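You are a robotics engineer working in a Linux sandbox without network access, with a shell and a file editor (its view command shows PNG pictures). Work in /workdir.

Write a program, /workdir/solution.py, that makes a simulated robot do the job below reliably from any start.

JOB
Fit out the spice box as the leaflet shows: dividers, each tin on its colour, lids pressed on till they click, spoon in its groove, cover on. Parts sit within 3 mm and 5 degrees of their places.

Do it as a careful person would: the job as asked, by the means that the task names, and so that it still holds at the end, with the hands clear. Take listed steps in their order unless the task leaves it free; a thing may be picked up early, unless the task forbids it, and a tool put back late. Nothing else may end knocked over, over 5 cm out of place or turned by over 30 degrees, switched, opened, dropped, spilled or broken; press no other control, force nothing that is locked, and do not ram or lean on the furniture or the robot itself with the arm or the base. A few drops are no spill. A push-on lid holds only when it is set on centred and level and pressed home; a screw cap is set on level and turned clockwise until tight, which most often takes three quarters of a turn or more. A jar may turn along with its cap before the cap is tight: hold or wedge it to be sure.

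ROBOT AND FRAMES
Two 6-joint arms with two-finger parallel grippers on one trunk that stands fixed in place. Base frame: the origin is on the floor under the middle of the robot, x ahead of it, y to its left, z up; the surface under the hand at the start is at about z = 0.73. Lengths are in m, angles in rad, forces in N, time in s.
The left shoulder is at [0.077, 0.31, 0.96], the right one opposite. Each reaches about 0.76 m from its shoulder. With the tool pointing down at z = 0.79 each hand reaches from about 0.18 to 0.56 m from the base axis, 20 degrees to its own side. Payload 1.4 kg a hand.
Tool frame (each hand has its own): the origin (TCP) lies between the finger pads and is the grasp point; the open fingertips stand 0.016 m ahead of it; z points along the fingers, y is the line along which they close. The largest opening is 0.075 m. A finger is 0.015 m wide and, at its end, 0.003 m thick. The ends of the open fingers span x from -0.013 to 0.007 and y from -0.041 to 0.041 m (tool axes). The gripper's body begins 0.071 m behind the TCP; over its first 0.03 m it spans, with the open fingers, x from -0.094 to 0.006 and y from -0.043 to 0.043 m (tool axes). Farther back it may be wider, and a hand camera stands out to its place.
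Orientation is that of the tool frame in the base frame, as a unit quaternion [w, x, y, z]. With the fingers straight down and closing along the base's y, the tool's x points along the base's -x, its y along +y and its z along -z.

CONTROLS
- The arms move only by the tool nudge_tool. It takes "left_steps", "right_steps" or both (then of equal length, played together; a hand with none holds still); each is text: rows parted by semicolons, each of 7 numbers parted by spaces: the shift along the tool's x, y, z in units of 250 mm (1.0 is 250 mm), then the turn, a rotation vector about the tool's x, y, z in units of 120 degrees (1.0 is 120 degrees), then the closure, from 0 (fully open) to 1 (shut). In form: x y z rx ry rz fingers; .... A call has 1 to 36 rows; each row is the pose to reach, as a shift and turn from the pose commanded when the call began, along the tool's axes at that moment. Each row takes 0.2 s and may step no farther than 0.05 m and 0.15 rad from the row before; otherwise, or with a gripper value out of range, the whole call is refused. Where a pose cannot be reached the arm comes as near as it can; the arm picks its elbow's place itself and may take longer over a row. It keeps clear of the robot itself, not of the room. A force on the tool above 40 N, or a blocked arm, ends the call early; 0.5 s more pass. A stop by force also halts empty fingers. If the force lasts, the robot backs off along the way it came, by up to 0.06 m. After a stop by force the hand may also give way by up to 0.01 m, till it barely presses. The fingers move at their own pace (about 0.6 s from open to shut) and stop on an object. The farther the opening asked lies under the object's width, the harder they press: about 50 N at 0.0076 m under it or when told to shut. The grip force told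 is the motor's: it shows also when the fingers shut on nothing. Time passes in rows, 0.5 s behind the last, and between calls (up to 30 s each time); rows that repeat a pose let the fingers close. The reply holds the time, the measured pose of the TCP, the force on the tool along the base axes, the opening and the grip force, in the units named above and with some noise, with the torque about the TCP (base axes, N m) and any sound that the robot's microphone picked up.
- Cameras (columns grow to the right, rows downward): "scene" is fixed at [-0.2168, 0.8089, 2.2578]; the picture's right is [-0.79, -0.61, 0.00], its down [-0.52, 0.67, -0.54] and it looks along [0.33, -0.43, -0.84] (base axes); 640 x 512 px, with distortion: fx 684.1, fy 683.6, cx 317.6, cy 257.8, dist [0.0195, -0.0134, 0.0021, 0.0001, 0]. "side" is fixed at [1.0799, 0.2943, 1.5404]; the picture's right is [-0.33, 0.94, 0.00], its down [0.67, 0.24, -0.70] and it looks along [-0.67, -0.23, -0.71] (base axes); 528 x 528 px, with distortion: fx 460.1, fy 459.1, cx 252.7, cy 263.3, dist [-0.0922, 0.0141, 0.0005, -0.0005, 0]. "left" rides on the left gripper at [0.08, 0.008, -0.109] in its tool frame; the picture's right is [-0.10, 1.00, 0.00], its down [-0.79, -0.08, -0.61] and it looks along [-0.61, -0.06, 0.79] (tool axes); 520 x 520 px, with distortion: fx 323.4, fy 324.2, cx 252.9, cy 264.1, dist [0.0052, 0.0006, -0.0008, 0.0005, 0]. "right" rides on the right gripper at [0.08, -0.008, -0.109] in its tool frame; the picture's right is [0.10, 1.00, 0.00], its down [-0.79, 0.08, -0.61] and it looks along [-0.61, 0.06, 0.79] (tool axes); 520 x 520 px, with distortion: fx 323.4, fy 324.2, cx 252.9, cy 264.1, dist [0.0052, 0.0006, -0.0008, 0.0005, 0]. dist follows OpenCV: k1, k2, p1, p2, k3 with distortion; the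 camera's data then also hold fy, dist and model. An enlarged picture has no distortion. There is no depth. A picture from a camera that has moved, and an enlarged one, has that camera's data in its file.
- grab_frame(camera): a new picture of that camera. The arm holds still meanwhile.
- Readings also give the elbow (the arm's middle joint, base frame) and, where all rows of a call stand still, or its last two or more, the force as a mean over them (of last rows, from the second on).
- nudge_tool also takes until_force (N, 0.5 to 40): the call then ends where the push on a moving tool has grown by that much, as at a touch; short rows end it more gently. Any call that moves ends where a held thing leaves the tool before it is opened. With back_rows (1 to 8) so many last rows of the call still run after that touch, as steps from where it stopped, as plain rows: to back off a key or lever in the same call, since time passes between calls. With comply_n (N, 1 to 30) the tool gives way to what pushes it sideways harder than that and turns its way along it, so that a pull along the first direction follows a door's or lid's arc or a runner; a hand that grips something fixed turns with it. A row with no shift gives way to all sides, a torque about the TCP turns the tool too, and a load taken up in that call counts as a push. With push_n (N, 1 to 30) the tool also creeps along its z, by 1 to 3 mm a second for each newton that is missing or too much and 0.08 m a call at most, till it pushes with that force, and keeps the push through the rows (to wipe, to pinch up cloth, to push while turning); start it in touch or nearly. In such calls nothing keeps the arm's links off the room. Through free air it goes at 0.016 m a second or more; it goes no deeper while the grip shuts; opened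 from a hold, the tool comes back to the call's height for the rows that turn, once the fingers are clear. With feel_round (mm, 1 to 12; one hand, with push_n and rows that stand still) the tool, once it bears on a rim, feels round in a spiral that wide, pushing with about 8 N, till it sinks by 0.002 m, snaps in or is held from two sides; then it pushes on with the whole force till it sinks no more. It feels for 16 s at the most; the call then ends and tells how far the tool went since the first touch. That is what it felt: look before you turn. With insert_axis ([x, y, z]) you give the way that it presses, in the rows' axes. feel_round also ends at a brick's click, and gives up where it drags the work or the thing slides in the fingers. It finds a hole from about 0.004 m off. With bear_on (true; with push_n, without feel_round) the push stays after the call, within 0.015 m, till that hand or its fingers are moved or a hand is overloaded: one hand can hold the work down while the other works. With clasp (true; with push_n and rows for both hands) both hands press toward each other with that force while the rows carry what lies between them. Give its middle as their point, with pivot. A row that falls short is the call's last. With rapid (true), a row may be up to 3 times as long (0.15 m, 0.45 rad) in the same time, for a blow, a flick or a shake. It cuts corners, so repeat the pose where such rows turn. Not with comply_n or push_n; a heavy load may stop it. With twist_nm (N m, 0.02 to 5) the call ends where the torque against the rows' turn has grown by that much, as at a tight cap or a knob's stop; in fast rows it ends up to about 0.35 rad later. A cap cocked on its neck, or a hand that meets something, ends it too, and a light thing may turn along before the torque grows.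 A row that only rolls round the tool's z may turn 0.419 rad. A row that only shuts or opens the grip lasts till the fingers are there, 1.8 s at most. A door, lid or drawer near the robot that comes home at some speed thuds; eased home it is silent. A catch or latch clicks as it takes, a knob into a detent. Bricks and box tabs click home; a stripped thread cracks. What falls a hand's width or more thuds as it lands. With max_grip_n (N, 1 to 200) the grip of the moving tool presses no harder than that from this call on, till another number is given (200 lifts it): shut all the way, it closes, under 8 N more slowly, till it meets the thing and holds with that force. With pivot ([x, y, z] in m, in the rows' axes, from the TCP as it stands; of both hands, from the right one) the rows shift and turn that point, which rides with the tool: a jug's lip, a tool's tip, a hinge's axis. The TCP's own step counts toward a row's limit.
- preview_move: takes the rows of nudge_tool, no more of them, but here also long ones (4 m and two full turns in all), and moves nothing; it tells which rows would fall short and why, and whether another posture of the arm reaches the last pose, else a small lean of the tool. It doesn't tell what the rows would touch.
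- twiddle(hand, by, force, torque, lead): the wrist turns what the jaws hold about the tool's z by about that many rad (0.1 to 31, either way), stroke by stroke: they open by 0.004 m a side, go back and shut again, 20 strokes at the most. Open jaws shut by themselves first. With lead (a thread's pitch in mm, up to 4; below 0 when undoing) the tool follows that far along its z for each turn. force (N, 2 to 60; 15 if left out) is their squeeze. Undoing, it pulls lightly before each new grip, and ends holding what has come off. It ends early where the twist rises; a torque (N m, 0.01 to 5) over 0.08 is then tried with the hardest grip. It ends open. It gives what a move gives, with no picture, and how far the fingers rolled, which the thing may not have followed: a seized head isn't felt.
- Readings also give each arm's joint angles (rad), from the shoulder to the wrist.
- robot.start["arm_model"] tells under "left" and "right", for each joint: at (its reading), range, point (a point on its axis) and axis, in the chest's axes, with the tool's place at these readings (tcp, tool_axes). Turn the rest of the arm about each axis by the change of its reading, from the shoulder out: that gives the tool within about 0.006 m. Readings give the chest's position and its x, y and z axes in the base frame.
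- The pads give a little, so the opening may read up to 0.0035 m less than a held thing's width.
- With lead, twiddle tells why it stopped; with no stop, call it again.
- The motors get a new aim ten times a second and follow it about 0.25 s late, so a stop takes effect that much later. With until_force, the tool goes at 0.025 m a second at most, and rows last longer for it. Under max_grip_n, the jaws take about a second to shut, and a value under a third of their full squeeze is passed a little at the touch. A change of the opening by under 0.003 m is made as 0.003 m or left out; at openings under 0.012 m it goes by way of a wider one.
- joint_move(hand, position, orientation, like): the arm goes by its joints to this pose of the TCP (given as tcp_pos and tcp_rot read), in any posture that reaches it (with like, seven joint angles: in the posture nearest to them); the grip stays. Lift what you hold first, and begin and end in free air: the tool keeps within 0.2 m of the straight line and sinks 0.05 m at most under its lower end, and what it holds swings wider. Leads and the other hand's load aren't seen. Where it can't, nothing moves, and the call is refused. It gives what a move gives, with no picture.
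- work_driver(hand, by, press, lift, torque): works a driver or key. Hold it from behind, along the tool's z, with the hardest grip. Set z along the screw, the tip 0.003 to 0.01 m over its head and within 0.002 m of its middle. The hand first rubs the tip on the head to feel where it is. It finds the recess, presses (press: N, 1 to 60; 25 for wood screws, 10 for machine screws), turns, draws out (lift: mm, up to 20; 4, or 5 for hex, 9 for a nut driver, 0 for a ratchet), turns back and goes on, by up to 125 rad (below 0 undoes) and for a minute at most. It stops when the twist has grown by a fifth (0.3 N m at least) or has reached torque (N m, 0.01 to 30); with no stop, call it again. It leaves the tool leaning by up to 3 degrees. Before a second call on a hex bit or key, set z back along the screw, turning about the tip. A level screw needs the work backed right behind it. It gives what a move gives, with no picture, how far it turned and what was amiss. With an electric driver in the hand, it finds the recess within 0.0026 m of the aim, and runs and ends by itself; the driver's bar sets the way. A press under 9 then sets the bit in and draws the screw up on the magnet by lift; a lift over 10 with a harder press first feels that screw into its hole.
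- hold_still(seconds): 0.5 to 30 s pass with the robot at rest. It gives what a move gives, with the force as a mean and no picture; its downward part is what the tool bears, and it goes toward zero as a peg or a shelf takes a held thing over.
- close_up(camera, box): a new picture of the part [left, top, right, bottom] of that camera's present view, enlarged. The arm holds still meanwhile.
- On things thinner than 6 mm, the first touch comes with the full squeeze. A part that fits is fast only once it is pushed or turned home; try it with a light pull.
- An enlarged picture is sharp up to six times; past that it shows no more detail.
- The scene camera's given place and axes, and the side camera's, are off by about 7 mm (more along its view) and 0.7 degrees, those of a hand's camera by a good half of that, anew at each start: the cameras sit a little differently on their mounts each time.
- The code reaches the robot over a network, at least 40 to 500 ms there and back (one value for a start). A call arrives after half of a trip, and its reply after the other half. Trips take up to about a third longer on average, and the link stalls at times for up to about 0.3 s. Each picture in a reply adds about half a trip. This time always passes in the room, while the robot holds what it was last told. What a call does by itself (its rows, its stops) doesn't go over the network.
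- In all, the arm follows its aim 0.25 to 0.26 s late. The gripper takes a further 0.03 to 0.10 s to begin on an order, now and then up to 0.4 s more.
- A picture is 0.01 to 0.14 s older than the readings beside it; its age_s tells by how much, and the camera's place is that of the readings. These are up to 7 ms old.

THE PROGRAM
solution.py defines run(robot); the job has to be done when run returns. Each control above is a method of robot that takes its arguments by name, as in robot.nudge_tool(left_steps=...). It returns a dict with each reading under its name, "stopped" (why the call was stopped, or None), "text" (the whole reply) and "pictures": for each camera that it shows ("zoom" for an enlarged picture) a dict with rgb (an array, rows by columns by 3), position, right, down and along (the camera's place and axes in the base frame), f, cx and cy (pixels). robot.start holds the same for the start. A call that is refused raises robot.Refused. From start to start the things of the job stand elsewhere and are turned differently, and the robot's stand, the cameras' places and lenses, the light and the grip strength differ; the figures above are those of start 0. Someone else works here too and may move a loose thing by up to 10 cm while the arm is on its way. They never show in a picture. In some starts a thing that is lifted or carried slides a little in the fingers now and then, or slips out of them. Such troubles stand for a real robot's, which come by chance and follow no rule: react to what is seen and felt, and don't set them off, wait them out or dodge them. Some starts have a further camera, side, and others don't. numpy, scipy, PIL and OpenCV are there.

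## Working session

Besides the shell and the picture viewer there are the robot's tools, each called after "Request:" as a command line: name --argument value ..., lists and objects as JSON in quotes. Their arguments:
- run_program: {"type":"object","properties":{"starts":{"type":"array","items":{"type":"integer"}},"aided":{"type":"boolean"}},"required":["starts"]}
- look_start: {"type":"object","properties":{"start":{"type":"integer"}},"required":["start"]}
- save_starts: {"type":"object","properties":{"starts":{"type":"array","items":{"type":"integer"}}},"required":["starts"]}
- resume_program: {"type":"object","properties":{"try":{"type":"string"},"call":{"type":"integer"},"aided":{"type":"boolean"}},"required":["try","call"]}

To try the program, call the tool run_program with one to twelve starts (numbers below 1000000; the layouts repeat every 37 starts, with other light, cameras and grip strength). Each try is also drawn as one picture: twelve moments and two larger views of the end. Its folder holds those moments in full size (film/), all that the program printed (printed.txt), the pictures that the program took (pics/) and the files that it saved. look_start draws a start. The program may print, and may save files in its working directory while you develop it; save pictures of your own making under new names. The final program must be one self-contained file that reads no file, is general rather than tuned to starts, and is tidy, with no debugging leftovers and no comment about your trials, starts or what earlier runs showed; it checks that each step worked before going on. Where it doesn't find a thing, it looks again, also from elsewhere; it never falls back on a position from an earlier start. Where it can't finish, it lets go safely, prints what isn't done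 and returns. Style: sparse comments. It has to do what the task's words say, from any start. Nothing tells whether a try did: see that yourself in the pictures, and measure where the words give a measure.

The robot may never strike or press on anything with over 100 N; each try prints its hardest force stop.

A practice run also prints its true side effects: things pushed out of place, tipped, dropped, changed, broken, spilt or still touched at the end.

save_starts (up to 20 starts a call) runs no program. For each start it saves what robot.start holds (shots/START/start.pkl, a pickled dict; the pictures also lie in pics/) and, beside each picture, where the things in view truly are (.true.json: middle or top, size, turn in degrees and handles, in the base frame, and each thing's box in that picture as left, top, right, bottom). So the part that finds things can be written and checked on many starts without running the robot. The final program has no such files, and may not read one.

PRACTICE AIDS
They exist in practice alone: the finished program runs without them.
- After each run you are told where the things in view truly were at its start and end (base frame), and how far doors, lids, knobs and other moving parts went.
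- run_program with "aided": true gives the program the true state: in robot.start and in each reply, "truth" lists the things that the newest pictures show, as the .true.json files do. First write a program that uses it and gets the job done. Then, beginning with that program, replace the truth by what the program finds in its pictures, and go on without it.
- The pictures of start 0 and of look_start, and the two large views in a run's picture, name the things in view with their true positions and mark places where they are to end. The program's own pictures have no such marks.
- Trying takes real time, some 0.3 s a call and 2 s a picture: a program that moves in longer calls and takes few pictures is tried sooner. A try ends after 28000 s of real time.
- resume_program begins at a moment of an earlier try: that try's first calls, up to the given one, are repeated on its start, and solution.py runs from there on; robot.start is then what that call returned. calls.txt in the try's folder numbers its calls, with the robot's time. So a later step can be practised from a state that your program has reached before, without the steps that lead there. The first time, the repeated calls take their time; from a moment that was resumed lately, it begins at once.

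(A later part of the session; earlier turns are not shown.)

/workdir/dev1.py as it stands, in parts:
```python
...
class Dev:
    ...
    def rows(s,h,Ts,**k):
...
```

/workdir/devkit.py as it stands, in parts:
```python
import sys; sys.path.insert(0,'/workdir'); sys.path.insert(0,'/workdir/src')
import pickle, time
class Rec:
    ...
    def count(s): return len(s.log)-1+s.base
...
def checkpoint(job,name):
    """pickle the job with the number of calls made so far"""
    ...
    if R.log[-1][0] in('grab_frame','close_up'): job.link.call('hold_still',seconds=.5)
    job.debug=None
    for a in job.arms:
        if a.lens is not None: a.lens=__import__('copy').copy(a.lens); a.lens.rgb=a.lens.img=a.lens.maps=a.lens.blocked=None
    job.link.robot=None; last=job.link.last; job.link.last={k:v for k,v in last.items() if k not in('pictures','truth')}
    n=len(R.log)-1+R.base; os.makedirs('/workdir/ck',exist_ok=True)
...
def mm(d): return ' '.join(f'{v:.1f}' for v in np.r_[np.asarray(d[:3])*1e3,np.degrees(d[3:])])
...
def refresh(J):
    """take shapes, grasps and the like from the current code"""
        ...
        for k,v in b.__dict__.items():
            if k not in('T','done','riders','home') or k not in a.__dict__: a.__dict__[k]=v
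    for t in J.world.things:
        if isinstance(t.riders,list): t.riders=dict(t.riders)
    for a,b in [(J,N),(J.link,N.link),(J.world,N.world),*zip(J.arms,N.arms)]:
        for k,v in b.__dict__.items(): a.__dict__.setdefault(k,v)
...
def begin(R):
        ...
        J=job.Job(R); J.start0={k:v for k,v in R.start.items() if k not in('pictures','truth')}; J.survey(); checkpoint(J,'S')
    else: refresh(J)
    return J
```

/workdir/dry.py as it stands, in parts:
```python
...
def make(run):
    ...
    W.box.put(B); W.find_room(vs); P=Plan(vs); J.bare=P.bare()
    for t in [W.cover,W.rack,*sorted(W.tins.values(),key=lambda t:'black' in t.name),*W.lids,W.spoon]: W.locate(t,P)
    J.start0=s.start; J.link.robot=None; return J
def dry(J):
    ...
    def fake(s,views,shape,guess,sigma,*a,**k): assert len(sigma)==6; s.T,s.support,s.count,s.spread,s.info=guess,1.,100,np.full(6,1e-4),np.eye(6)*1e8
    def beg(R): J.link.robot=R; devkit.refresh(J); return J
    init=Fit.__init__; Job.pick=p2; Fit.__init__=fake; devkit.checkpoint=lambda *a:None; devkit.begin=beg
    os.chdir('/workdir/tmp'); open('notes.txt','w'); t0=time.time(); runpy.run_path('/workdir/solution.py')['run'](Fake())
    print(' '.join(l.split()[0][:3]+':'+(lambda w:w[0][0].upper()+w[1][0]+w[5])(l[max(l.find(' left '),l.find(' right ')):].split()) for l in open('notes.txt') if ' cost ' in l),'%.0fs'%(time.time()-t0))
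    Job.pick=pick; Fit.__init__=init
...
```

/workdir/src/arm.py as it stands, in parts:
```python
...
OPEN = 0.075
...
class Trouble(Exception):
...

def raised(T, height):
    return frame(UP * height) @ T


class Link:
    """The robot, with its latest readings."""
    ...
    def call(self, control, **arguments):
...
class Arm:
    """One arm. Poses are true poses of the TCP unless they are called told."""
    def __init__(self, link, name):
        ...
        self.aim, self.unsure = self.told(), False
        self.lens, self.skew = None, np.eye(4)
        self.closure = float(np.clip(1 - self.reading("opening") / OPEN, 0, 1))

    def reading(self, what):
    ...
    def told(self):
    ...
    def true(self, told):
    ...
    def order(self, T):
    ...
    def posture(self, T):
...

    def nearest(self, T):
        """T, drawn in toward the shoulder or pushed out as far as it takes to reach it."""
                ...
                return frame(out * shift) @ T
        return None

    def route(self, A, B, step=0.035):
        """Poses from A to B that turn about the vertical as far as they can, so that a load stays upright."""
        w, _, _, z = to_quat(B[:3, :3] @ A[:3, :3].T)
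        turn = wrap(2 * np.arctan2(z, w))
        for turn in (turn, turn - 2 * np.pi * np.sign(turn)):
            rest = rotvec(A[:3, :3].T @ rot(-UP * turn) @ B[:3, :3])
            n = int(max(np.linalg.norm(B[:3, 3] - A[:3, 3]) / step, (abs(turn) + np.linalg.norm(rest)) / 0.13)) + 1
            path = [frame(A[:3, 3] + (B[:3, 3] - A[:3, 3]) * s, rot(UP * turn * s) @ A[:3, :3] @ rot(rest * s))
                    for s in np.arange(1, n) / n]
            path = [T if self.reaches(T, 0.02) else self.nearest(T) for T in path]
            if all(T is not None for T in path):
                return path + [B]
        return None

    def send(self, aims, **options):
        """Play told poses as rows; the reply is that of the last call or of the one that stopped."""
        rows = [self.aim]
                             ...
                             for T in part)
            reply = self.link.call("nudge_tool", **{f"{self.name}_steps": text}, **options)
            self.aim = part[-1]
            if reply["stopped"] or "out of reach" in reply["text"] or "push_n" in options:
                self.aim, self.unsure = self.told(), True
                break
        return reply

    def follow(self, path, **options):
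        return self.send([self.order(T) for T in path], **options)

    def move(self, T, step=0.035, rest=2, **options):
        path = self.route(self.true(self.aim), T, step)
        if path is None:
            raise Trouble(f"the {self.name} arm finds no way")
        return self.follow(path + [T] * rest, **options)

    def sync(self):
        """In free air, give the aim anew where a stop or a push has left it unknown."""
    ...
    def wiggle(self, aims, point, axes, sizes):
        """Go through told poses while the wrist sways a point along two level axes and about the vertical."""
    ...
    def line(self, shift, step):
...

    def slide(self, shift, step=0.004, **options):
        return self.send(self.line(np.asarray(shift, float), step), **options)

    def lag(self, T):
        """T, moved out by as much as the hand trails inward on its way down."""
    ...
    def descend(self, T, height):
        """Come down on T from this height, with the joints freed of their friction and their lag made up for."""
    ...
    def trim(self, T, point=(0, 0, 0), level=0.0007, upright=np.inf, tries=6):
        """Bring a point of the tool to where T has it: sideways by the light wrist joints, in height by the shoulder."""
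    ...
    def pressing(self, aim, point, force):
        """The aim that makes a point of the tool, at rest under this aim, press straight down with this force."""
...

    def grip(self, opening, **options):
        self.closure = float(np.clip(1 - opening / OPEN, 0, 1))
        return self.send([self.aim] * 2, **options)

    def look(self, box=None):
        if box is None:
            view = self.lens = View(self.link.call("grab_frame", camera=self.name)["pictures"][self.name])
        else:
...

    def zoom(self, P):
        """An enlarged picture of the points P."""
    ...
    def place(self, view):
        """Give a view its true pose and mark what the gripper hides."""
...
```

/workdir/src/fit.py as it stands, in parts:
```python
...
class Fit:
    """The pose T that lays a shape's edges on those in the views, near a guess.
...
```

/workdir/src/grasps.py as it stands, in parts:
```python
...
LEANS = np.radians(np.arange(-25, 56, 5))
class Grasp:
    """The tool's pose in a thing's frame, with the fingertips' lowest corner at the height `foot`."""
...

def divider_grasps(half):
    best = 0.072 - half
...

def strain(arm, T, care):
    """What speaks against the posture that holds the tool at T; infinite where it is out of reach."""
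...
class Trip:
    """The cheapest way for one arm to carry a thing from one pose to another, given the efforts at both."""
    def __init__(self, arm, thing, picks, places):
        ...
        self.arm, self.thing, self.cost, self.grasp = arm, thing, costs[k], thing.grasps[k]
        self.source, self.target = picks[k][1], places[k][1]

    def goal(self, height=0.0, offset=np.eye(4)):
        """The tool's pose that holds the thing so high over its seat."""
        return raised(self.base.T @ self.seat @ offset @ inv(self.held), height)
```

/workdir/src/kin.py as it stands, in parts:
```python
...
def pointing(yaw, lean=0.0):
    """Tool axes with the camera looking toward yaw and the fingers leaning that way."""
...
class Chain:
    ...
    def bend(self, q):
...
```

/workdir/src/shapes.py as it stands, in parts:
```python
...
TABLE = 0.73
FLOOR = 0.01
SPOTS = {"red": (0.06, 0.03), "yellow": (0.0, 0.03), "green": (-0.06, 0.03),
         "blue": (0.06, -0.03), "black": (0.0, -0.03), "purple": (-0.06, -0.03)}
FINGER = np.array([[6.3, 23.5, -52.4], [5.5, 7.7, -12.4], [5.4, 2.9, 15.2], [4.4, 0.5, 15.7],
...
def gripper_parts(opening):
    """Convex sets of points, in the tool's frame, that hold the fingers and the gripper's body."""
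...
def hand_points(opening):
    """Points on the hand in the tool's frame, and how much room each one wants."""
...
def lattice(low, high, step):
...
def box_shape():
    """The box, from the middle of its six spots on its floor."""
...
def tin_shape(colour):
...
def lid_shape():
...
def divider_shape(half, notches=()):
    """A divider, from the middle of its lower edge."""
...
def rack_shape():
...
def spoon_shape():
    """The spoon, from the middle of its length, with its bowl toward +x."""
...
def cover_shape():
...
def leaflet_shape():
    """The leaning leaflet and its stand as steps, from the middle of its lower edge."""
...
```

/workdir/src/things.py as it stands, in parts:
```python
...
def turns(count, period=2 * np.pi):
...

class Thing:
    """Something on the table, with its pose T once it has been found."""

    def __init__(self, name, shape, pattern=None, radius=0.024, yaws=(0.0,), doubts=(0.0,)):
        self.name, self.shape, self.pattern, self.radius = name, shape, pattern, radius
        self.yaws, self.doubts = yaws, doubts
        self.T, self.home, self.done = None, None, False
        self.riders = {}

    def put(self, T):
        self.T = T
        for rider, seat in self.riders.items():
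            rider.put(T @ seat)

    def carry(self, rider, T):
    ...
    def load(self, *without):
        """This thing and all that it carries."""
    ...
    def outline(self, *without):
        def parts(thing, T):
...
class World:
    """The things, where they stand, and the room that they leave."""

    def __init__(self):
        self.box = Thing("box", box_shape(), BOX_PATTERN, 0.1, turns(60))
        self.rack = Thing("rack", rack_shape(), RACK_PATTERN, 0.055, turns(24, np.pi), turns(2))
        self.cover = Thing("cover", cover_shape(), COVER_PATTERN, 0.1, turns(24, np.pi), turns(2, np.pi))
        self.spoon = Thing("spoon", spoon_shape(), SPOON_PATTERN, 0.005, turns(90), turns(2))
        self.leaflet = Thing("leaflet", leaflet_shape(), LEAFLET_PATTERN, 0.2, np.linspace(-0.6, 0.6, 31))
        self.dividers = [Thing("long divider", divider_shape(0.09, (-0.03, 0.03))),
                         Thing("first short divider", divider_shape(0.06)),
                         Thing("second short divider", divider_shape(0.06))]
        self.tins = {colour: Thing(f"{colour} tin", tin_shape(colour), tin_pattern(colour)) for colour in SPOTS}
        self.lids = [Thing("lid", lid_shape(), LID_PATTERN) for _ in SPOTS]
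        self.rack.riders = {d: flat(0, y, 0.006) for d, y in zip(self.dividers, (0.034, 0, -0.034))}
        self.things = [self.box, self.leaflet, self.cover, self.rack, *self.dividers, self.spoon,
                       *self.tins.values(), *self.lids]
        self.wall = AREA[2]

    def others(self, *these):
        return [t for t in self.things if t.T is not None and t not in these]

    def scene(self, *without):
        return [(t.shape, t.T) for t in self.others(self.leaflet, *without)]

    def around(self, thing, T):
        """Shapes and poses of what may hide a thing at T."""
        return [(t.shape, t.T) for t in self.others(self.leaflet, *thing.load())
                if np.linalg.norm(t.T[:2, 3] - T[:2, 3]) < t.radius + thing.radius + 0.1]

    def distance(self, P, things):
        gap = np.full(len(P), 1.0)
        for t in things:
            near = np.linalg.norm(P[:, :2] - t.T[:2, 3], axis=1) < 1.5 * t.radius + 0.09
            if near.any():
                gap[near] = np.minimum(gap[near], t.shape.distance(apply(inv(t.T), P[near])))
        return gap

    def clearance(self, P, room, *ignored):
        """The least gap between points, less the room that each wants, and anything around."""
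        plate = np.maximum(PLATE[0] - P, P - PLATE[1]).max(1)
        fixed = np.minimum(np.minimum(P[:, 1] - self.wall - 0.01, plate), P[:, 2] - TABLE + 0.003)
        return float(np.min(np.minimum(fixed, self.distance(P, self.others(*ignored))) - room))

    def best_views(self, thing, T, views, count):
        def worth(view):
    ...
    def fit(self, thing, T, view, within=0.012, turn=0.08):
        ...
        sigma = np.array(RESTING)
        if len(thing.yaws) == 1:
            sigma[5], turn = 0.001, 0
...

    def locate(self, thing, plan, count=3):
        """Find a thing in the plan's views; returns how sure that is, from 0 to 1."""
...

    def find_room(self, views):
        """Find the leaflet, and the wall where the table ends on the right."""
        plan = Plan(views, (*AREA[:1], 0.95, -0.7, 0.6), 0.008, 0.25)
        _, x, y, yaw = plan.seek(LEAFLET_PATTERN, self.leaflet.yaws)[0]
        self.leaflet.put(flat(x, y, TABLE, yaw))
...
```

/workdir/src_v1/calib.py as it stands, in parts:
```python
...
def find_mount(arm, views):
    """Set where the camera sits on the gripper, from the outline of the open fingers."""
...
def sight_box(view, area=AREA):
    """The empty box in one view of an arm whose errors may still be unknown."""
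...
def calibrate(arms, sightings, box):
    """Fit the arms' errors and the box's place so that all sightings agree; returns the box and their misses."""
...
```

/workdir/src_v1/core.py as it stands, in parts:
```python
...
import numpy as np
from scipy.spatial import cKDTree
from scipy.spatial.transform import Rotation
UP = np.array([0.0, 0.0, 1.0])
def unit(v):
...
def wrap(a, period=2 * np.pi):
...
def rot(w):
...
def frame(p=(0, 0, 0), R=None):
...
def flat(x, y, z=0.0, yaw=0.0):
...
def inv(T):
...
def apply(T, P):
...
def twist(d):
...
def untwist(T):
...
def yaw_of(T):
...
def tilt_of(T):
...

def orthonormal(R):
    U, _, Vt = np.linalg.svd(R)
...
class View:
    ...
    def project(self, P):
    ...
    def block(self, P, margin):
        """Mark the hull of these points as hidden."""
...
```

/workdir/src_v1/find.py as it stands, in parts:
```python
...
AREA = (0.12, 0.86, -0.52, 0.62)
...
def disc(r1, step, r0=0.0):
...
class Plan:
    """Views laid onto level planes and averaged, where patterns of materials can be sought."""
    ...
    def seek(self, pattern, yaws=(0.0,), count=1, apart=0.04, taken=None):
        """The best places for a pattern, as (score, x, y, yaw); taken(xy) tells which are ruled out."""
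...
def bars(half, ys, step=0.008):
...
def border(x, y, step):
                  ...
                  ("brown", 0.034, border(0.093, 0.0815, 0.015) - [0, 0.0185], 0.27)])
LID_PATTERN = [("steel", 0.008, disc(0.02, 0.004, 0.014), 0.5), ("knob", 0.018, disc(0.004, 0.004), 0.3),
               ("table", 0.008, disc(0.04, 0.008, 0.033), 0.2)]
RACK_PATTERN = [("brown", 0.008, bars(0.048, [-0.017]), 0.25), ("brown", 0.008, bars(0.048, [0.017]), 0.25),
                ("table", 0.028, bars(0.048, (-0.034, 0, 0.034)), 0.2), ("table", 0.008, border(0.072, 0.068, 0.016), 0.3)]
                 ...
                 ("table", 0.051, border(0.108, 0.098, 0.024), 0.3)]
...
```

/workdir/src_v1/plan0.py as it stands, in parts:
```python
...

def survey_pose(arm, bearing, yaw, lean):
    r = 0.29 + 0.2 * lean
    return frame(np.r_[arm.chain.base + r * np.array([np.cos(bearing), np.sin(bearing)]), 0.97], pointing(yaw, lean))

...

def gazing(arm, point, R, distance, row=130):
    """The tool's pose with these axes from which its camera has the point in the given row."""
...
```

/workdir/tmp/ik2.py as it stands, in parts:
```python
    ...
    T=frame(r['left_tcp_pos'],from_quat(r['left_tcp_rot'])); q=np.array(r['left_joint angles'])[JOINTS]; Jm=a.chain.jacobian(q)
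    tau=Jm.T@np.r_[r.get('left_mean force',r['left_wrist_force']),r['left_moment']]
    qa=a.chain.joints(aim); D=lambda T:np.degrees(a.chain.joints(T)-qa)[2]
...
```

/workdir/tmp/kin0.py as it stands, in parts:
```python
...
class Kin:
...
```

```bash
cd /workdir && cat > src/job.py <<'E'
from calib import *  #dev
from grasps import *  #dev
from plan0 import *  #dev
from devkit import mm, note, snap  #dev

SAFE = TABLE + 0.17
RELAY = 1.2
RIM = 0.007


class Job:
    def __init__(self, robot):
        self.link = Link(robot)
        self.arms = [Arm(self.link, name) for name in ("left", "right")]
        self.world = World()
        self.bare = np.zeros((0, 2))
        self.trip = None
        for thing in self.world.parts:
            thing.grasps = grasps_for(thing)

    def other(self, arm):
        return self.arms[arm is self.arms[0]]

    # Looking round

    def survey(self):
        """Look over the table with both hands, learn the arms' errors from the box, and find the things."""
        world, views, sightings = self.world, [], []

        def look(arm):
            view = arm.look()
            views.append(view)
            fit = sight_box(view)
            if fit:
                sightings.append((view, inv(view.T) @ fit.T, fit.info))
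            return view

        def adjust():
            if not sightings:
                raise Trouble("the box was not found")
            view, seen, _ = max(sightings, key=lambda s: s[2][2, 2])
            T = view.T @ seen
            world.box.put(calibrate(self.arms, sightings, flat(*T[:2, 3], TABLE + FLOOR, yaw_of(T)))[0])
            for view in views:
                view.arm.place(view)

        for arm in self.arms:
            find_mount(arm, [look(arm)])
            arm.closure = 1.0
            for pose in SURVEY[arm.name]:
                arm.move(survey_pose(arm, *pose), rest=3)
                look(arm)
            adjust()
            arm.closure, own = 0.0, []
            for T in calibration_poses(arm, world.box.T[:3, 3], 4):
                arm.move(T, rest=3)
                own.append(look(arm))
            find_mount(arm, own)
            self.park(arm)
        adjust()
        world.find_room(views)
        plan = Plan(views)
        for thing in [world.cover, world.rack, *sorted(world.tins, key=lambda t: t.colour == "black"),
                      *world.lids, world.spoon]:
            thing.sure = (  #dev
            world.locate(thing, plan)
            )  #dev
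        note("survey", [f"{t.name[:3]}{t.sure * 100:.0f}" for t in world.things if hasattr(t, "sure")])  #dev
        self.bare = plan.bare()

    def find(self, thing):
        """Look for a thing anew: first round where it was last, then all over the table."""
        world, views = self.world, []
        free = [arm for arm in self.arms if not arm.holding]
        centres = [] if thing.last is None else [thing.last]
        centres += [np.array([x, y, TABLE]) for x, y in SEARCH]
        for k, centre in enumerate(centres):
            arm = min(free, key=lambda a: np.linalg.norm(a.chain.base - centre[:2]))
            arm.closure, arm.skew = 1.0, np.eye(4)
            if not self.other(arm).holding:
                self.park(self.other(arm))
            for T in lookouts(world, arm, centre):
                self.travel(arm, T)
                views.append(arm.look())
            near = k == 0 and thing.last is not None
            area = np.repeat(centre[:2], 2) + [-0.14, 0.14, -0.14, 0.14] if near else AREA
            sure = world.locate(thing, Plan(views, area)) if views else 0
            note(" find", thing.name, k, len(views), "%.2f" % sure, "c", self.link.robot.count())  #dev
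            if sure:
                return
        raise Trouble(f"the {thing.name} was not found")

    # Moving about

    def park(self, arm):
        arm.skew = np.eye(4)
        if np.linalg.norm(arm.true(arm.aim)[:3, 3] - park_pose(arm)[:3, 3]) > 0.02:
            self.travel(arm, park_pose(arm))

    def watch(self, arm):
        """Have an idle arm look at the box from its own side."""
        T = watch_pose(arm, self.world.box.T[:3, 3])
        if np.linalg.norm(untwist(inv(arm.true(arm.aim)) @ T)) > 0.08:
            arm.closure, arm.skew = 0.0, np.eye(4)
            self.travel(arm, T)

    def travel(self, arm, T):
        """To T by way of the safe height, round the leaflet."""
        start = arm.true(arm.aim)
        path = arm.route(start, T)
        if np.linalg.norm(T[:2, 3] - start[:2, 3]) > 0.04 or np.linalg.norm(untwist(inv(start) @ T)[3:]) > 0.3:
            A, B = (arm.nearest(raised(P, max(SAFE - P[2, 3], 0))) for P in (start, T))
            level = arm.route(A, B)
            for pull in (0.0, 0.04, 0.08, 0.12, 0.16):
                bow = np.sin(np.pi * np.arange(1, len(level) + 1) / len(level)) ** 0.5
                path = [arm.nearest(flat(-pull * b, 0) @ P) for b, P in zip(bow, level[:-1])] + [B]
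                if min(self.world.headroom(P) for P in path) > min(0.015, *map(self.world.headroom, (A, B))) - 0.002:
                    break
            path = arm.route(start, A) + path + arm.route(B, T)
        arm.follow(path + [T] * 2)
        arm.sync()
        if np.linalg.norm(arm.pose()[:3, 3] - T[:3, 3]) > 0.025:
            raise Trouble(f"the {arm.name} arm does not get to its place")

    # Planning

    def efforts(self, thing, T, tight):
        return [efforts(self.world, arm, thing, T, tight) for arm in self.arms]

    def cheapest(self, thing, picks, places):
        return min((Trip(arm, thing, a, b) for arm, a, b in zip(self.arms, picks, places)), key=lambda t: t.cost)

    def plan(self, thing):
        """The next trip: to the thing's seat, or to a spot on the table from where that is easier."""
        box = self.world.box
        inside = np.linalg.norm((inv(box.T @ thing.seat) @ thing.T)[:3, 3]) < 0.009
        picks, places = self.efforts(thing, thing.T, inside), self.efforts(thing, box.T @ thing.seat, True)
        trip = self.cheapest(thing, picks, picks if inside else places)
        trip.final, total = True, trip.cost
        if total > RELAY + 0.2 and thing.kind != "divider" and not inside:
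            for spot in self.spots(thing):
                first = self.cheapest(thing, picks, self.efforts(thing, spot, True))
                second = self.cheapest(thing, self.efforts(thing, spot, False), places)
                if RELAY + first.cost + second.cost < total:
                    trip, total = first, RELAY + first.cost + second.cost
        if not np.isfinite(total):
            raise Trouble(f"the {thing.name} is out of reach")
        turn = yaw_of(inv(box.T @ thing.seat) @ trip.target)
        if len(thing.symmetry) < 3:
            turn = min(thing.symmetry, key=lambda yaw: abs(wrap(yaw - turn)))
        trip.box, trip.seat, trip.inside = box, thing.seat @ flat(0, 0, 0, turn), inside
        return trip

    def spots(self, thing):
        """Free places on the table where a thing can be put down, handy for both arms."""
        world = self.world
        xy = lattice((0.2, -0.25), (0.55, 0.45), 0.01)
        bare = cKDTree(self.bare)
        xy = xy[[bare.query(p + disc(thing.radius + 0.006, 0.008))[0].max() < 0.005 for p in xy]]
        gap = world.distance(np.column_stack([xy, np.full(len(xy), TABLE + 0.004)]), world.others(thing))
        xy, chosen = xy[gap > thing.radius + 0.02], []
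        for wish in ((0.33, 0.02), (0.38, -0.06), (0.33, 0.12), (0.42, 0.0)) if len(xy) else ():
            p = xy[np.argmin(np.linalg.norm(xy - wish, axis=1))]
            if all(np.linalg.norm(p - c) > 0.02 for c in chosen):
                chosen.append(p)
        return [flat(*p, TABLE, yaw) for p in chosen for yaw in (turns(6) if len(thing.symmetry) < 3 else [0])]

    def pair_lids(self):
        """Give each tin the lid that is easiest to bring to it."""
        world = self.world
        seats = [tin.seat @ flat(0, 0, NECK) for tin in world.tins]
        places = [self.efforts(world.lids[0], world.box.T @ seat, True) for seat in seats]
        costs = np.zeros((len(seats), len(seats)))
        for i, lid in enumerate(world.lids):
            if lid.T is not None:
                picks = self.efforts(lid, lid.T, False)
                costs[i] = [min(self.cheapest(lid, picks, p).cost, 4) for p in places]
        for lid, k in zip(world.lids, linear_sum_assignment(costs)[1]):
            lid.tin, lid.seat, lid.name = world.tins[k], seats[k], f"lid of the {world.tins[k].name}"

    # Taking and leaving

    def sight(self, trip, within):
        """Place anew the thing that the hand is about to take; returns the tool's pose for the grasp."""
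        world, thing = self.world, trip.thing
        view, turn = trip.arm.look(), inv(thing.T) @ trip.source
        if thing in world.rack.riders and within > 0.01:
            fit = world.fit(world.rack, world.rack.T, view)
            note(" rack %.2f/%d" % (fit.support, fit.count), mm(untwist(inv(world.rack.T) @ fit.T)))  #dev
            if fit.support < 0.4:
                raise Missing(world.rack)
            world.rack.put(fit.T)
        if thing.kind == "divider":
            fit = Fit([view], thing.shape, thing.T, [0.002, 0.001, 0.0005, 0.003, 0.002, 0.005],
                      world.around(thing, thing.T), [0, 0.002, 0, 0, 0, 0], (0.002, 0.001))
        else:
            fit = world.fit(thing, thing.T, view, within)
        note(" seen %.2f/%d" % (fit.support, fit.count), mm(untwist(inv(thing.T) @ fit.T)), "c", self.link.robot.count())  #dev
        snap(self, [fit])  #dev
        if fit.support < 0.4:
            raise Missing(thing)
        thing.put(fit.T)
        trip.source = upright(thing.T @ turn, thing.kind == "spoon")
        return trip.source @ trip.grasp.T

    def opening(self, trip, T):
        """As wide an opening as is of use and fits between the things around."""
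        for opening in np.linspace(trip.grasp.wide, trip.grasp.loose, 4):
            P, room = hand_points(round(opening, 4))
            if self.world.clearance(apply(T, P), room, trip.thing) > 0.002:
                break
        return opening

    def pick(self, trip):
        world, arm, thing, grasp = self.world, trip.arm, trip.thing, trip.grasp
        T, mate = trip.source @ grasp.T, self.other(arm)
        if min(np.linalg.norm(mate.pose()[:2, 3] - P[:2, 3]) for P in (T, trip.target)) < 0.27 or mate.pose()[2, 3] < 0.96:
            self.park(mate)
        height = max(0.03, TABLE + 0.075 - T[2, 3])
        arm.closure, arm.skew = 1 - self.opening(trip, T) / OPEN, np.eye(4)
        self.travel(arm, arm.nearest(raised(T, height)))
        arm.descend(raised(self.sight(trip, 0.012), -0.002), height - 0.006)
        T = self.sight(trip, 0.004)
        n = self.link.robot.count()  #dev
        miss = arm.trim(T, [0, 0, 0.01], 0.0013, 0.0015)
        note(" trim", self.link.robot.count() - n, mm(miss))  #dev
        if thing.kind == "spoon":
            arm.slide(-UP * (0.003 + max(-miss[2], 0)), 0.001)
        trip.held = inv(arm.pose()) @ trip.source
        trip.held[1, 3] = 0
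        arm.grip(0)
        note(" grip", arm.reading("opening"), arm.reading("grip_force"))  #dev
        if abs(arm.reading("opening") + 0.001 - grasp.width) > 0.0035:
            arm.grip(self.opening(trip, T))
            raise Missing(thing)
        if thing.kind in ("tin", "lid") and not trip.inside:
            self.bare = np.vstack([self.bare, disc(0.035, 0.004) + thing.T[:2, 3]])
        world.take(thing)
        arm.holding = max(grasp.width - 0.005, 0.0015)
        if not trip.inside:
            arm.slide(UP * 0.02, 0.005)

    def let_go(self, trip):
        arm, T = trip.arm, trip.arm.pose()
        trip.thing.put(T @ trip.held)
        arm.holding = 0
        arm.grip(self.opening(trip, T))
        arm.slide(UP * max(0.035, TABLE + 0.095 - T[2, 3]), 0.006)
        arm.sync()

    def put_down(self, trip):
        arm, thing = trip.arm, trip.thing
        goal, arm.skew = trip.target @ inv(trip.held), np.eye(4)
        self.travel(arm, arm.nearest(raised(goal, 0.055)))
        arm.descend(raised(goal, -0.004), 0.03)
        self.let_go(trip)
        thing.put(flat(*thing.T[:2, 3], TABLE, yaw_of(thing.T)))

    # Watching the work in the box

    def views(self, trip, anew=False):
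        """A picture from the working hand and one from the other, each set right by the box.

        At first the working hand tells where the box stands; after that the still one tells how it moves.
        """
        world, box, arm, tin = self.world, self.world.box, trip.arm, trip.thing.tin
        own = arm.look()
        far = self.other(arm).zoom(apply(box.T, lattice((-0.105, -0.11, -0.01), (0.105, 0.075, 0.06), 0.1)))
        for part in gripper_parts(own.opening):
            far.block(apply(own.tool, part), 0.005)
        self.said, self.debug = "", []  #dev

        def sight(view, sigma, search):
            scene = world.scene(*box.load(tin))
            if arm.holding:
                scene.append((trip.thing.shape, own.tool @ trip.held))
            fit = Fit([view], box.outline(tin), box.T, sigma, scene, search)
            self.said += " %.2f/%d " % (fit.support, fit.count) + mm(untwist(inv(box.T) @ fit.T))  #dev
            self.debug.append(fit)  #dev
            return fit

        def correct(view, fit, lasting=True):
            shift = box.T @ inv(fit.T)
            view.T, view.tool = shift @ view.T, shift @ view.tool
            if lasting:
                view.arm.skew = shift @ view.arm.skew

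        if anew:
            fit = sight(own, [0.01, 0.01, 0.004, 0.012, 0.012, 0.05], [0.01, 0.01, 0, 0, 0, 0.05])
        else:
            fit = sight(far, [0.004, 0.004, 0.0004, 0.003, 0.003, 0.03], [0.006, 0.006, 0, 0, 0, 0.04])
        if fit.support < 0.3:
            note(self.said); snap(self, self.debug)  #dev
            raise Missing(box)
        box.put(upright(frame(np.r_[fit.T[:2, 3], box.T[2, 3]], fit.T[:3, :3])))
        correct(own if anew else far, fit, anew)
        if anew:
            correct(far, sight(far, [0.01, 0.01, 0.01, 0.01, 0.01, 0.02], [0.012, 0.012, 0, 0, 0, 0.02]))
        else:
            correct(own, sight(own, [0.001, 0.001, 0.0015, 0.003, 0.003, 0.003], [0.003, 0.003, 0.003, 0, 0, 0]))
        trip.views = own, far
        return own, far

    def observe(self, trip, anew=False):
        """The held thing's pose from its seat."""
        world, thing = self.world, trip.thing
        views = self.views(trip, anew)
        tool = inv(trip.held)
        pinch = flat(*apply(tool, [0, 0, 0.005]), np.arctan2(-tool[0, 1], tool[1, 1]))
        fit = Fit(views, thing.shape, views[0].tool @ trip.held, [0.004, 0.0006, 0.004, 0.006, 0.06, 0.005],
                  world.scene(), [0.003, 0, 0.005, 0, 0.08, 0], (0.002, 0.0012, 0.0008), 0.03, pinch)
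        trip.held = inv(views[0].tool) @ fit.T
        X = inv(world.box.T @ trip.seat) @ fit.T
        snap(self, self.debug + [fit])  #dev
        note("  obs", mm(untwist(X)), "| %.2f/%d" % (fit.support, fit.count), mm(untwist(trip.grasp.T @ trip.held)), "|" + self.said, "| F", trip.arm.reading("wrist_force")[2], "c", self.link.robot.count())  #dev
        return X

    def refit(self, trip, thing):
        """Place anew a tin or a lid that stands in the box."""
        world = self.world
        scene = world.scene(thing, thing.tin)
        if trip.arm.holding:
            scene.append((trip.thing.shape, trip.views[0].tool @ trip.held))
        fit = Fit(trip.views, thing.shape, thing.T, [0.002, 0.002, 0.0005, 0.002, 0.002, 0.001], scene,
                  [0.003, 0.003, 0, 0, 0, 0], (0.002, 0.0012, 0.0008), 0.03)
        if fit.count > 40 and fit.support > 0.45:
            world.stow(thing, frame(np.r_[fit.T[:2, 3], thing.T[2, 3]], thing.T[:3, :3]))
        self.said += " %.2f/%d:%.1f,%.1f" % (fit.support, fit.count, *(world.offset(thing)[:2, 3] * 1000))  #dev

    def check(self, trip):
        """See where the thing has come to rest, and whether the tins still stand in their places."""
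        world, thing = self.world, trip.thing
        guess = inv(world.box.T) @ thing.T
        views = self.views(trip)
        fit = Fit(views, thing.shape, world.box.T @ guess,
                  [0.005, 0.005, 0.005, 0.03, 0.03, 0.05 if len(thing.symmetry) < 3 else 0.001],
                  world.scene(thing), [0.004, 0.004, 0.004, 0, 0, 0], (0.002, 0.0012, 0.0008), 0.03)
        X = inv(world.box.T @ trip.seat) @ fit.T
        snap(self, self.debug + [fit])  #dev
        note("  rests", mm(untwist(X)), "| %.2f/%d" % (fit.support, fit.count), "|" + self.said, "c", self.link.robot.count())  #dev
        if fit.support < 0.25:
            raise Missing(thing)
        level = X[2, 3] < 0.002 and tilt_of(X) < 0.06
        if thing.kind == "lid":
            thing.fast = thing.fast and level
        world.stow(thing, world.box.T @ trip.seat @ (flat(*X[:2, 3], 0, yaw_of(X)) if level else X))
        thing.done = level and world.placed(thing) and (thing.kind != "lid" or thing.fast)
        self.said = "   others"  #dev
        for tin in world.tins if thing.kind != "cover" else ():
            top = tin.load()[-1]
            if top.done and top is not thing and tin is not thing.tin:
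                self.refit(trip, top)
                top.done = world.placed(top)
        note(self.said)  #dev

    # Setting things in

    def hover(self, trip, height):
        if not trip.inside:
            self.travel(trip.arm, trip.arm.nearest(trip.goal(height)))
        self.watch(self.other(trip.arm))
        trip.bias = np.zeros(3)
        return self.observe(trip, True)

    def sway(self, trip, X, rows, sizes):
        """Bring the held thing slowly toward a pose from its seat, while the wrist sways it."""
        arm = trip.arm
        way = untwist(inv(arm.aim) @ arm.order(trip.goal(0, frame(trip.bias) @ X)))
        arm.wiggle([arm.aim @ twist(way * min(1, k / (rows - 4))) for k in range(1, rows + 1)],
                   trip.held[:3, 3], trip.box.T @ trip.seat, sizes)
        return self.observe(trip)

    def lower(self, trip, X, rows=14, sizes=(0.003, 0.003, 0.012)):
        """Sway down to a pose in free air, and learn how far the arm trails."""
        seen = self.sway(trip, X, rows, sizes)
        trip.bias -= [0.7, 0.7, 0.9] * np.clip(seen[:3, 3] - X[:3, 3], -0.006, 0.006)
        return seen

    def settle(self, trip, X):
        """From X, bring the held thing onto its seat or just over it, as near the middle as the arm can."""
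        for attempt in range(6):
            if X[2, 3] < 0.002 and np.hypot(*X[:2, 3]) < 0.0013 + 0.0002 * attempt and abs(yaw_of(X)) < 0.04:
                return
            if X[2, 3] < 0.005:
                trip.arm.slide(UP * (trip.goal(0.006)[2, 3] - trip.arm.true(trip.arm.aim)[2, 3]), 0.003)
            X = self.lower(trip, flat(0, 0, 0.0004))

    def set_divider(self, trip):
        arm, half, bias = trip.arm, trip.thing.radius, np.zeros(3)
        X = self.hover(trip, 0.05)
        if not trip.inside:
            arm.descend(trip.goal(0.031), 0.012)
            X = self.observe(trip)
        for step in range(14):
            target, foot = trip.box.T @ trip.seat, trip.held[:3, 3]
            ends = X[2, 3] + half * X[2, 0] * np.array([-1, 1])
            if ends.max() < 0.0012:
                return
            if ends.max() < 0.0268:
                way = untwist(inv(arm.aim) @ arm.order(trip.goal(max(X[2, 3] - 0.012, -0.005))))
                arm.wiggle([arm.aim @ twist(way * min(1, k / 9)) for k in range(1, 13)], foot, target, [0.002, 0.002, 0.012])
            else:
                bias -= 0.6 * np.r_[X[:2, 3], yaw_of(X)]
                pitch = np.clip(untwist(X)[4], -0.02, 0.02) * (ends.min() < 0.0265)
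                T = trip.goal(0.029 - half * abs(pitch), flat(*bias[:2], 0, bias[2]) @ frame(R=rot([0, pitch, 0])))
                arm.wiggle([arm.order(raised(arm.lag(T), -0.007 * min(1, k / 24))) for k in range(1, 31)],
                           foot, target, [0.0025, 0.005, 0.026])
            X = self.observe(trip)
        raise Trouble(f"the {trip.thing.name} does not go into its slots")

    def set_tin(self, trip):
        X = self.hover(trip, 0.06)
        if not trip.inside:
            self.lower(trip, flat(0, 0, 0.036))
            X = self.lower(trip, flat(0, 0, 0.008), 18)
        self.settle(trip, X)

    def hook(self, trip):
        """Tip the lid a little, so that its low edge finds its way round the tin's neck."""
        arm, tin, seat = trip.arm, trip.thing.tin, trip.box.T @ trip.seat
        inward = np.r_[seat[:2, :2].T @ unit(arm.chain.base - seat[:2, 3]), 0]
        tilt = frame(R=rot(0.07 * np.cross(UP, inward)))
        for attempt in range(5):
            self.refit(trip, tin)
            note("   tin", self.said.split()[-1])  #dev
            over = flat(*(inv(trip.box.T @ trip.seat) @ tin.T)[:2, 3]) @ frame(0.0012 * inward) @ tilt
            arm.move(trip.goal(0.02, over), 0.01, 0)
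            self.lower(trip, raised(over, 0.011), 14, (0.004, 0.004, 0))
            X = self.sway(trip, raised(over, 0.003), 28, (0.004, 0.004, 0))
            if X[2, 3] < RIM - 0.0014:
                return
            arm.slide(UP * 0.025)
            self.observe(trip)
        raise Trouble(f"the {trip.thing.name} does not go on")

    def press(self, trip, limit):
        """Press straight down on the held thing until it clicks, then ease off."""
        arm, force = trip.arm, 0
        rest, self.link.sounds = arm.aim, ""
        for more in (10, 7, 4, 3, 3, 3, 3, 3):
            arm.send([arm.pressing(rest, trip.held[:3, 3], force + more * k / 6) for k in range(1, 7)])
            force += more
            note("  push", force, arm.reading("wrist_force"), self.link.sounds)  #dev
            if self.link.sounds or np.linalg.norm(arm.reading("wrist_force")) > limit:
                break
        arm.send([arm.pressing(rest, trip.held[:3, 3], f) for f in np.linspace(force, 0, 12)])

    def truth(self, trip):  #dev
        if "truth" not in self.link.last: return  #dev
        r = self.link.call("grab_frame", camera=self.other(trip.arm).name); p = (trip.box.T @ trip.seat)[:2, 3]  #dev
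        note("   TRUTH", [(t["name"], t["centre"]) for t in r.get("truth", []) if np.linalg.norm(t["centre"][:2] - p) < 0.02])  #dev

    def set_lid(self, trip):
        lid = trip.thing
        X = self.hover(trip, 0.04)
        if X[2, 3] > RIM - 0.0014 and not lid.fast:
            self.hook(trip)
        for limit in () if lid.fast else (28, 32, 34):
            self.sway(trip, flat(0, 0, 0.001), 16, (0.004, 0.004, 0))
            self.press(trip, limit)
            X = self.observe(trip)
            self.truth(trip)  #dev
            if X[2, 3] < 0.0011 or self.link.sounds and X[2, 3] < 0.002:
                lid.fast = True
                break
        if not lid.fast:
            raise Trouble(f"the {lid.name} does not click")
        if not self.link.sounds: trip.arm.slide(UP * 0.009, 0.002); X = self.observe(trip); self.truth(trip)  #dev
        self.settle(trip, X)

    def set_spoon(self, trip):
        X = self.hover(trip, 0.06)
        if not trip.inside:
            self.lower(trip, flat(0, 0, 0.026))
            X = self.lower(trip, flat(0, 0, 0.008))
        self.settle(trip, X)

    def set_cover(self, trip):
        X = self.hover(trip, 0.06)
        if not trip.inside:
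            self.lower(trip, flat(0, 0, 0.03))
            X = self.lower(trip, flat(0, 0, 0.013))
        for attempt in range(5):
            X = self.sway(trip, flat(0, 0, 0.001 - 0.002 * attempt), 30, (0.004, 0.004, 0.02))
            if X[2, 3] < 0.0012:
                return
        raise Trouble("the cover does not go on")

    # The job

    def step(self, thing):
        """One trip with a thing, or the rest of it."""
        world = self.world
        for lost in (world.box, world.rack if thing in world.rack.riders else thing):
            if lost.T is None and not (lost is thing and self.holding()):
                self.find(lost)
        if not self.holding():
            self.trip = None
            self.trip = trip = self.plan(thing)
            note(thing.name, trip.arm.name, "inside" if trip.inside else "final" if trip.final else "relay", "cost %.2f lean %.0f" % (trip.cost, np.degrees(trip.grasp.lean)), "bend %.2f %.2f" % tuple(trip.arm.chain.bend(trip.arm.posture(T @ trip.grasp.T)) for T in (trip.source, trip.target)), "t", self.link.last["t"], "call", self.link.robot.count())  #dev
            self.pick(trip)
        if not self.trip.final:
            return self.put_down(self.trip)
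        getattr(self, "set_" + thing.kind)(self.trip)
        self.let_go(self.trip)
        self.check(self.trip)

    def holding(self):
        return any(arm.holding for arm in self.arms)

    def recover(self, trouble):
        """Draw the working hand back after something has gone wrong."""
        trip = self.trip
        if isinstance(trouble, Missing):
            self.world.lose(trouble.thing)
        if trip is None:
            return
        arm = trip.arm
        if arm.holding and arm.reading("opening") < arm.holding:
            trip.thing.put(arm.pose() @ trip.held)
            self.world.lose(trip.thing)
            arm.holding = 0
        if not trip.inside or not arm.holding:
            arm.slide(UP * np.clip(TABLE + 0.13 - arm.pose()[2, 3], 0.002, 0.1), 0.006)
            arm.sync()

    def work(self):
        world = self.world
        while world.todo():
            thing = world.todo()[0]
            if self.holding():
                thing = self.trip.thing
            if thing.kind == "lid" and thing.tin is None:
                self.pair_lids()
            thing.tries += 1
            if thing.tries > 9:
                raise Trouble(f"the {thing.name} could not be put in its place")
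            try:
                self.step(thing)
            except Trouble as trouble:
                note("TROUBLE", trouble, "c", self.link.robot.count())  #dev
                self.recover(trouble)
            self.after(thing)  #dev
E
python - <<'E'
def sub(f,a,b,n=1):
    s=open(f).read(); assert a in s,(f,a); open(f,'w').write(s.replace(a,b,n))
import os; os.chdir('/workdir')
sub('src/core.py','from scipy.spatial import cKDTree','from scipy.optimize import linear_sum_assignment\nfrom scipy.spatial import cKDTree')
sub('src/core.py','def orthonormal(R):','''def upright(T, pitched=False):
    """T without its tilt, or with no other tilt than that of its x axis."""
    return flat(*T[:3, 3], yaw_of(T)) @ frame(R=rot([0, -np.arcsin(T[2, 0]) * pitched, 0]))


def orthonormal(R):''')
sub('src/arm.py','''def raised(''','''class Missing(Trouble):
    def __init__(self, thing):
        super().__init__(f"the {thing.name} is not where it was")
        self.thing = thing


def raised(''')
sub('src/arm.py','''        self.lens, self.skew = None, np.eye(4)
''','''        self.lens, self.skew, self.holding = None, np.eye(4), 0
''')
sub('src/arm.py','''            if all(T is not None for T in path):
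                return path + [B]
        return None
''','''            if all(T is not None for T in path):
                return path + [B]
        raise Trouble(f"the {self.name} arm finds no way")
''')
sub('src/arm.py','''    def nearest(self, T):''','''    def within_reach(self, T):''')
sub('src/arm.py','''        return None

    def route''','''        return None

    def nearest(self, T):
        T = self.within_reach(T)
        if T is None:
            raise Trouble(f"a pose is out of the {self.name} arm's reach")
        return T

    def route''')
sub('src/arm.py','else self.nearest(T) for T in path]','else self.within_reach(T) for T in path]')
sub('src/arm.py','''    def send(self, aims, **options):
        """Play told poses as rows; the reply is that of the last call or of the one that stopped."""''','''    def send(self, aims):
        """Play told poses as rows."""''')
sub('src/arm.py''','''            reply = self.link.call("nudge_tool", **{f"{self.name}_steps": text}, **options)
            self.aim = part[-1]
            if reply["stopped"] or "out of reach" in reply["text"] or "push_n" in options:
                self.aim, self.unsure = self.told(), True
                break
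        return reply

    def follow(self, path, **options):
        return self.send([self.order(T) for T in path], **options)

    def move(self, T, step=0.035, rest=2, **options):
        path = self.route(self.true(self.aim), T, step)
        if path is None:
            raise Trouble(f"the {self.name} arm finds no way")
        return self.follow(path + [T] * rest, **options)
''','''            reply = self.link.call("nudge_tool", **{f"{self.name}_steps": text})
            self.aim, short = part[-1], reply["stopped"] or "out of reach" in reply["text"]
            if short:
                __import__("devkit").note("SHORT", reply["text"].split("\\n")[0][:200])  #dev
                self.aim, self.unsure = self.told(), True
            if self.reading("opening") < self.holding:
                raise Trouble(f"the {self.name} hand has lost its hold")
            if reply["stopped"]:
                raise Trouble(reply["stopped"])
            if short:
                return

    def follow(self, path):
        self.send([self.order(T) for T in path])

    def move(self, T, step=0.035, rest=2):
        self.follow(self.route(self.true(self.aim), T, step) + [T] * rest)
''')
sub('src/arm.py','''    def slide(self, shift, step=0.004, **options):
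        return self.send(self.line(np.asarray(shift, float), step), **options)''','''    def slide(self, shift, step=0.004):
        self.send(self.line(np.asarray(shift, float), step))''')
sub('src/arm.py','''    def grip(self, opening, **options):''','''    def grip(self, opening):''')
sub('src/arm.py','return self.send([self.aim] * 2, **options)','self.send([self.aim] * 2)')
s=open('src/arm.py').read().replace('        return self.send(','        self.send('); open('src/arm.py','w').write(s)

s=open('src/things.py').read()
a=s.index('class Thing:'); b=s.index('    def put(self')
s=s[:a]+'''class Thing:
    """Something on the table, with its pose T while that is known, and its seat in the box if it has one."""

    def __init__(self, kind, shape, pattern=None, radius=0.024, symmetry=24, seat=None, name=None):
        self.kind, self.name, self.shape, self.pattern = kind, name or kind, shape, pattern
        self.radius, self.symmetry, self.seat = radius, turns(symmetry), seat
        self.T = self.last = self.tin = None
        self.done, self.fast, self.tries, self.riders = False, False, 0, {}

'''+s[b:]
s=s.replace('''            rider.put(T @ seat)
''','''            rider.put(None if T is None else T @ seat)
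''')
a=s.index('    def __init__(self):\n        self.box'); b=s.index('    def others(')
s=s[:a]+'''    def __init__(self):
        self.box = Thing("box", box_shape(), FRAME_PATTERN, 0.1, 1)
        self.rack = Thing("rack", rack_shape(), RACK_PATTERN, 0.055, 1)
        self.leaflet = Thing("leaflet", leaflet_shape(), LEAFLET_PATTERN, 0.2, 1)
        self.dividers = [Thing("divider", divider_shape(0.09, (-0.03, 0.03)), None, 0.09, 2, flat(0, 0), "long divider")]
        self.dividers += [Thing("divider", divider_shape(0.06), None, 0.06, 2, flat(x, 0, 0, np.pi / 2), "short divider")
                          for x in (0.03, -0.03)]
        self.tins = [Thing("tin", tin_shape(colour), tin_pattern(colour), seat=flat(*at), name=f"{colour} tin")
                     for colour, at in SPOTS.items()]
        for tin, colour in zip(self.tins, SPOTS):
            tin.colour = colour
        self.lids = [Thing("lid", lid_shape(), LID_PATTERN) for _ in SPOTS]
        self.spoon = Thing("spoon", spoon_shape(), SPOON_PATTERN, 0.054, 1, flat(0, -0.079, 0.012))
        self.cover = Thing("cover", cover_shape(), COVER_PATTERN, 0.13, 2, flat(0, -0.01825, 0.02))
        self.rack.riders = {d: flat(0, y, 0.006) for d, y in zip(self.dividers, (0.034, 0, -0.034))}
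        self.parts = [*self.dividers, *self.tins, *self.lids, self.spoon, self.cover]
        self.things = [self.box, self.leaflet, self.rack, *self.parts]
        self.wall = AREA[2]

    def todo(self):
        return [t for t in self.parts if not t.done]

    def take(self, thing):
        for t in self.things:
            t.riders.pop(thing, None)
        thing.put(None)

    def lose(self, thing):
        if thing.T is not None:
            thing.last = thing.T[:3, 3]
        self.take(thing)

    def stow(self, thing, T):
        """Note that a thing stands at T in the box; a lid that is fast has taken its tin along."""
        if thing.fast:
            self.box.carry(thing.tin, T @ flat(0, 0, -NECK))
        (thing.tin or self.box).carry(thing, T)

    def offset(self, thing):
        return inv(self.box.T @ thing.seat) @ thing.T

    def placed(self, thing):
        """Whether a thing stands near enough to its seat; the margin shrinks with the tries spent on it."""
        X = self.offset(thing)
        turned = len(thing.symmetry) < 3 and abs(wrap(yaw_of(X), 2 * np.pi / len(thing.symmetry))) > 0.065
        return not turned and np.hypot(*X[:2, 3]) < min(0.0021 + 0.0001 * thing.tries, 0.0028)

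'''+s[b:]
s=s.replace('''    def best_views''','''    def headroom(self, T):
        """The gap between a hand at T, with what it may hold, and the leaflet or the wall."""
        P = apply(T, np.vstack([hand_points(0.075)[0][::3], lattice((-0.025,) * 3, (0.025, 0.025, 0.04), 0.03)]))
        leaflet = [] if self.leaflet.T is None else [self.leaflet]
        return float(min(self.distance(P, leaflet).min(), P[:, 1].min() - self.wall))

    def best_views''')
s=s.replace("if len(thing.yaws) == 1:","if len(thing.symmetry) > 2:")
s=s.replace("self.others(self.leaflet, *thing.load())","self.others(self.leaflet, thing.tin, *thing.load())")
a=s.index('    def locate('); b=s.index('    def find_room')
s=s[:a]+'''    def locate(self, thing, plan):
        """Find a thing in the plan's views; returns how sure that is, or 0 where it is not found."""
        solid = self.others(thing, self.spoon, *self.dividers)

        def taken(xy):
            P = np.column_stack([xy, np.full(len(xy), TABLE + 0.005)])
            return (self.distance(P, solid) < INSET.get(thing.kind, 0.012)) | (xy[:, 1] < self.wall)

        yaws, doubts = SWEEPS.get(thing.kind, ((0.0,), (0.0,)))
        sure, places = 0.0, plan.seek(thing.pattern, yaws, 3, taken=taken)
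        for score, x, y, yaw in places:
            for doubt in doubts if score > max(0.42, 0.8 * places[0][0]) else ():
                T = flat(x, y, TABLE + FLOOR * (thing is self.box), yaw + doubt)
                fits = [self.fit(thing, T, view, 0.018, 0.12) for view in self.best_views(thing, T, plan.views, 2)]
                fits = [f for f in fits if f.count > 12]
                if fits and score * np.mean([f.support for f in fits]) > sure:
                    sure, best = score * np.mean([f.support for f in fits]), max(fits, key=lambda f: f.support * f.count ** 0.5)
        if sure < 0.2:
            return 0.0
        thing.put(upright(best.T, thing is self.spoon))
        return sure

'''+s[b:]
s=s.replace("self.leaflet.yaws","np.linspace(-0.6, 0.6, 31)")
s=s.replace('''class Thing:''','''# For each kind of thing that is not round: the turns at which to seek its pattern, and those that look alike in it.
SWEEPS = {"box": (turns(60), [0]), "rack": (turns(24, np.pi), turns(2)), "spoon": (turns(90), turns(2)),
          "cover": (turns(24, np.pi), turns(2, np.pi))}
INSET = {"box": 0.02, "rack": 0.02, "cover": 0.02, "spoon": 0.0025}


class Thing:''')
open('src/things.py','w').write(s)
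sub('src/shapes.py','FLOOR = 0.01\n','FLOOR = 0.01\nNECK = 0.035\n')
sub('src/find.py','LID_PATTERN =','''FRAME_PATTERN = [("felt", 0.028, bars(0.05, (-0.085, -0.073), 0.012), 0.35),
                 ("brown", 0.034, border(0.093, 0.0815, 0.015) - [0, 0.0185], 0.4),
                 ("table", 0.03, border(0.125, 0.113, 0.03) - [0, 0.0185], 0.25)]
LID_PATTERN =''')

s=open('src/grasps.py').read()
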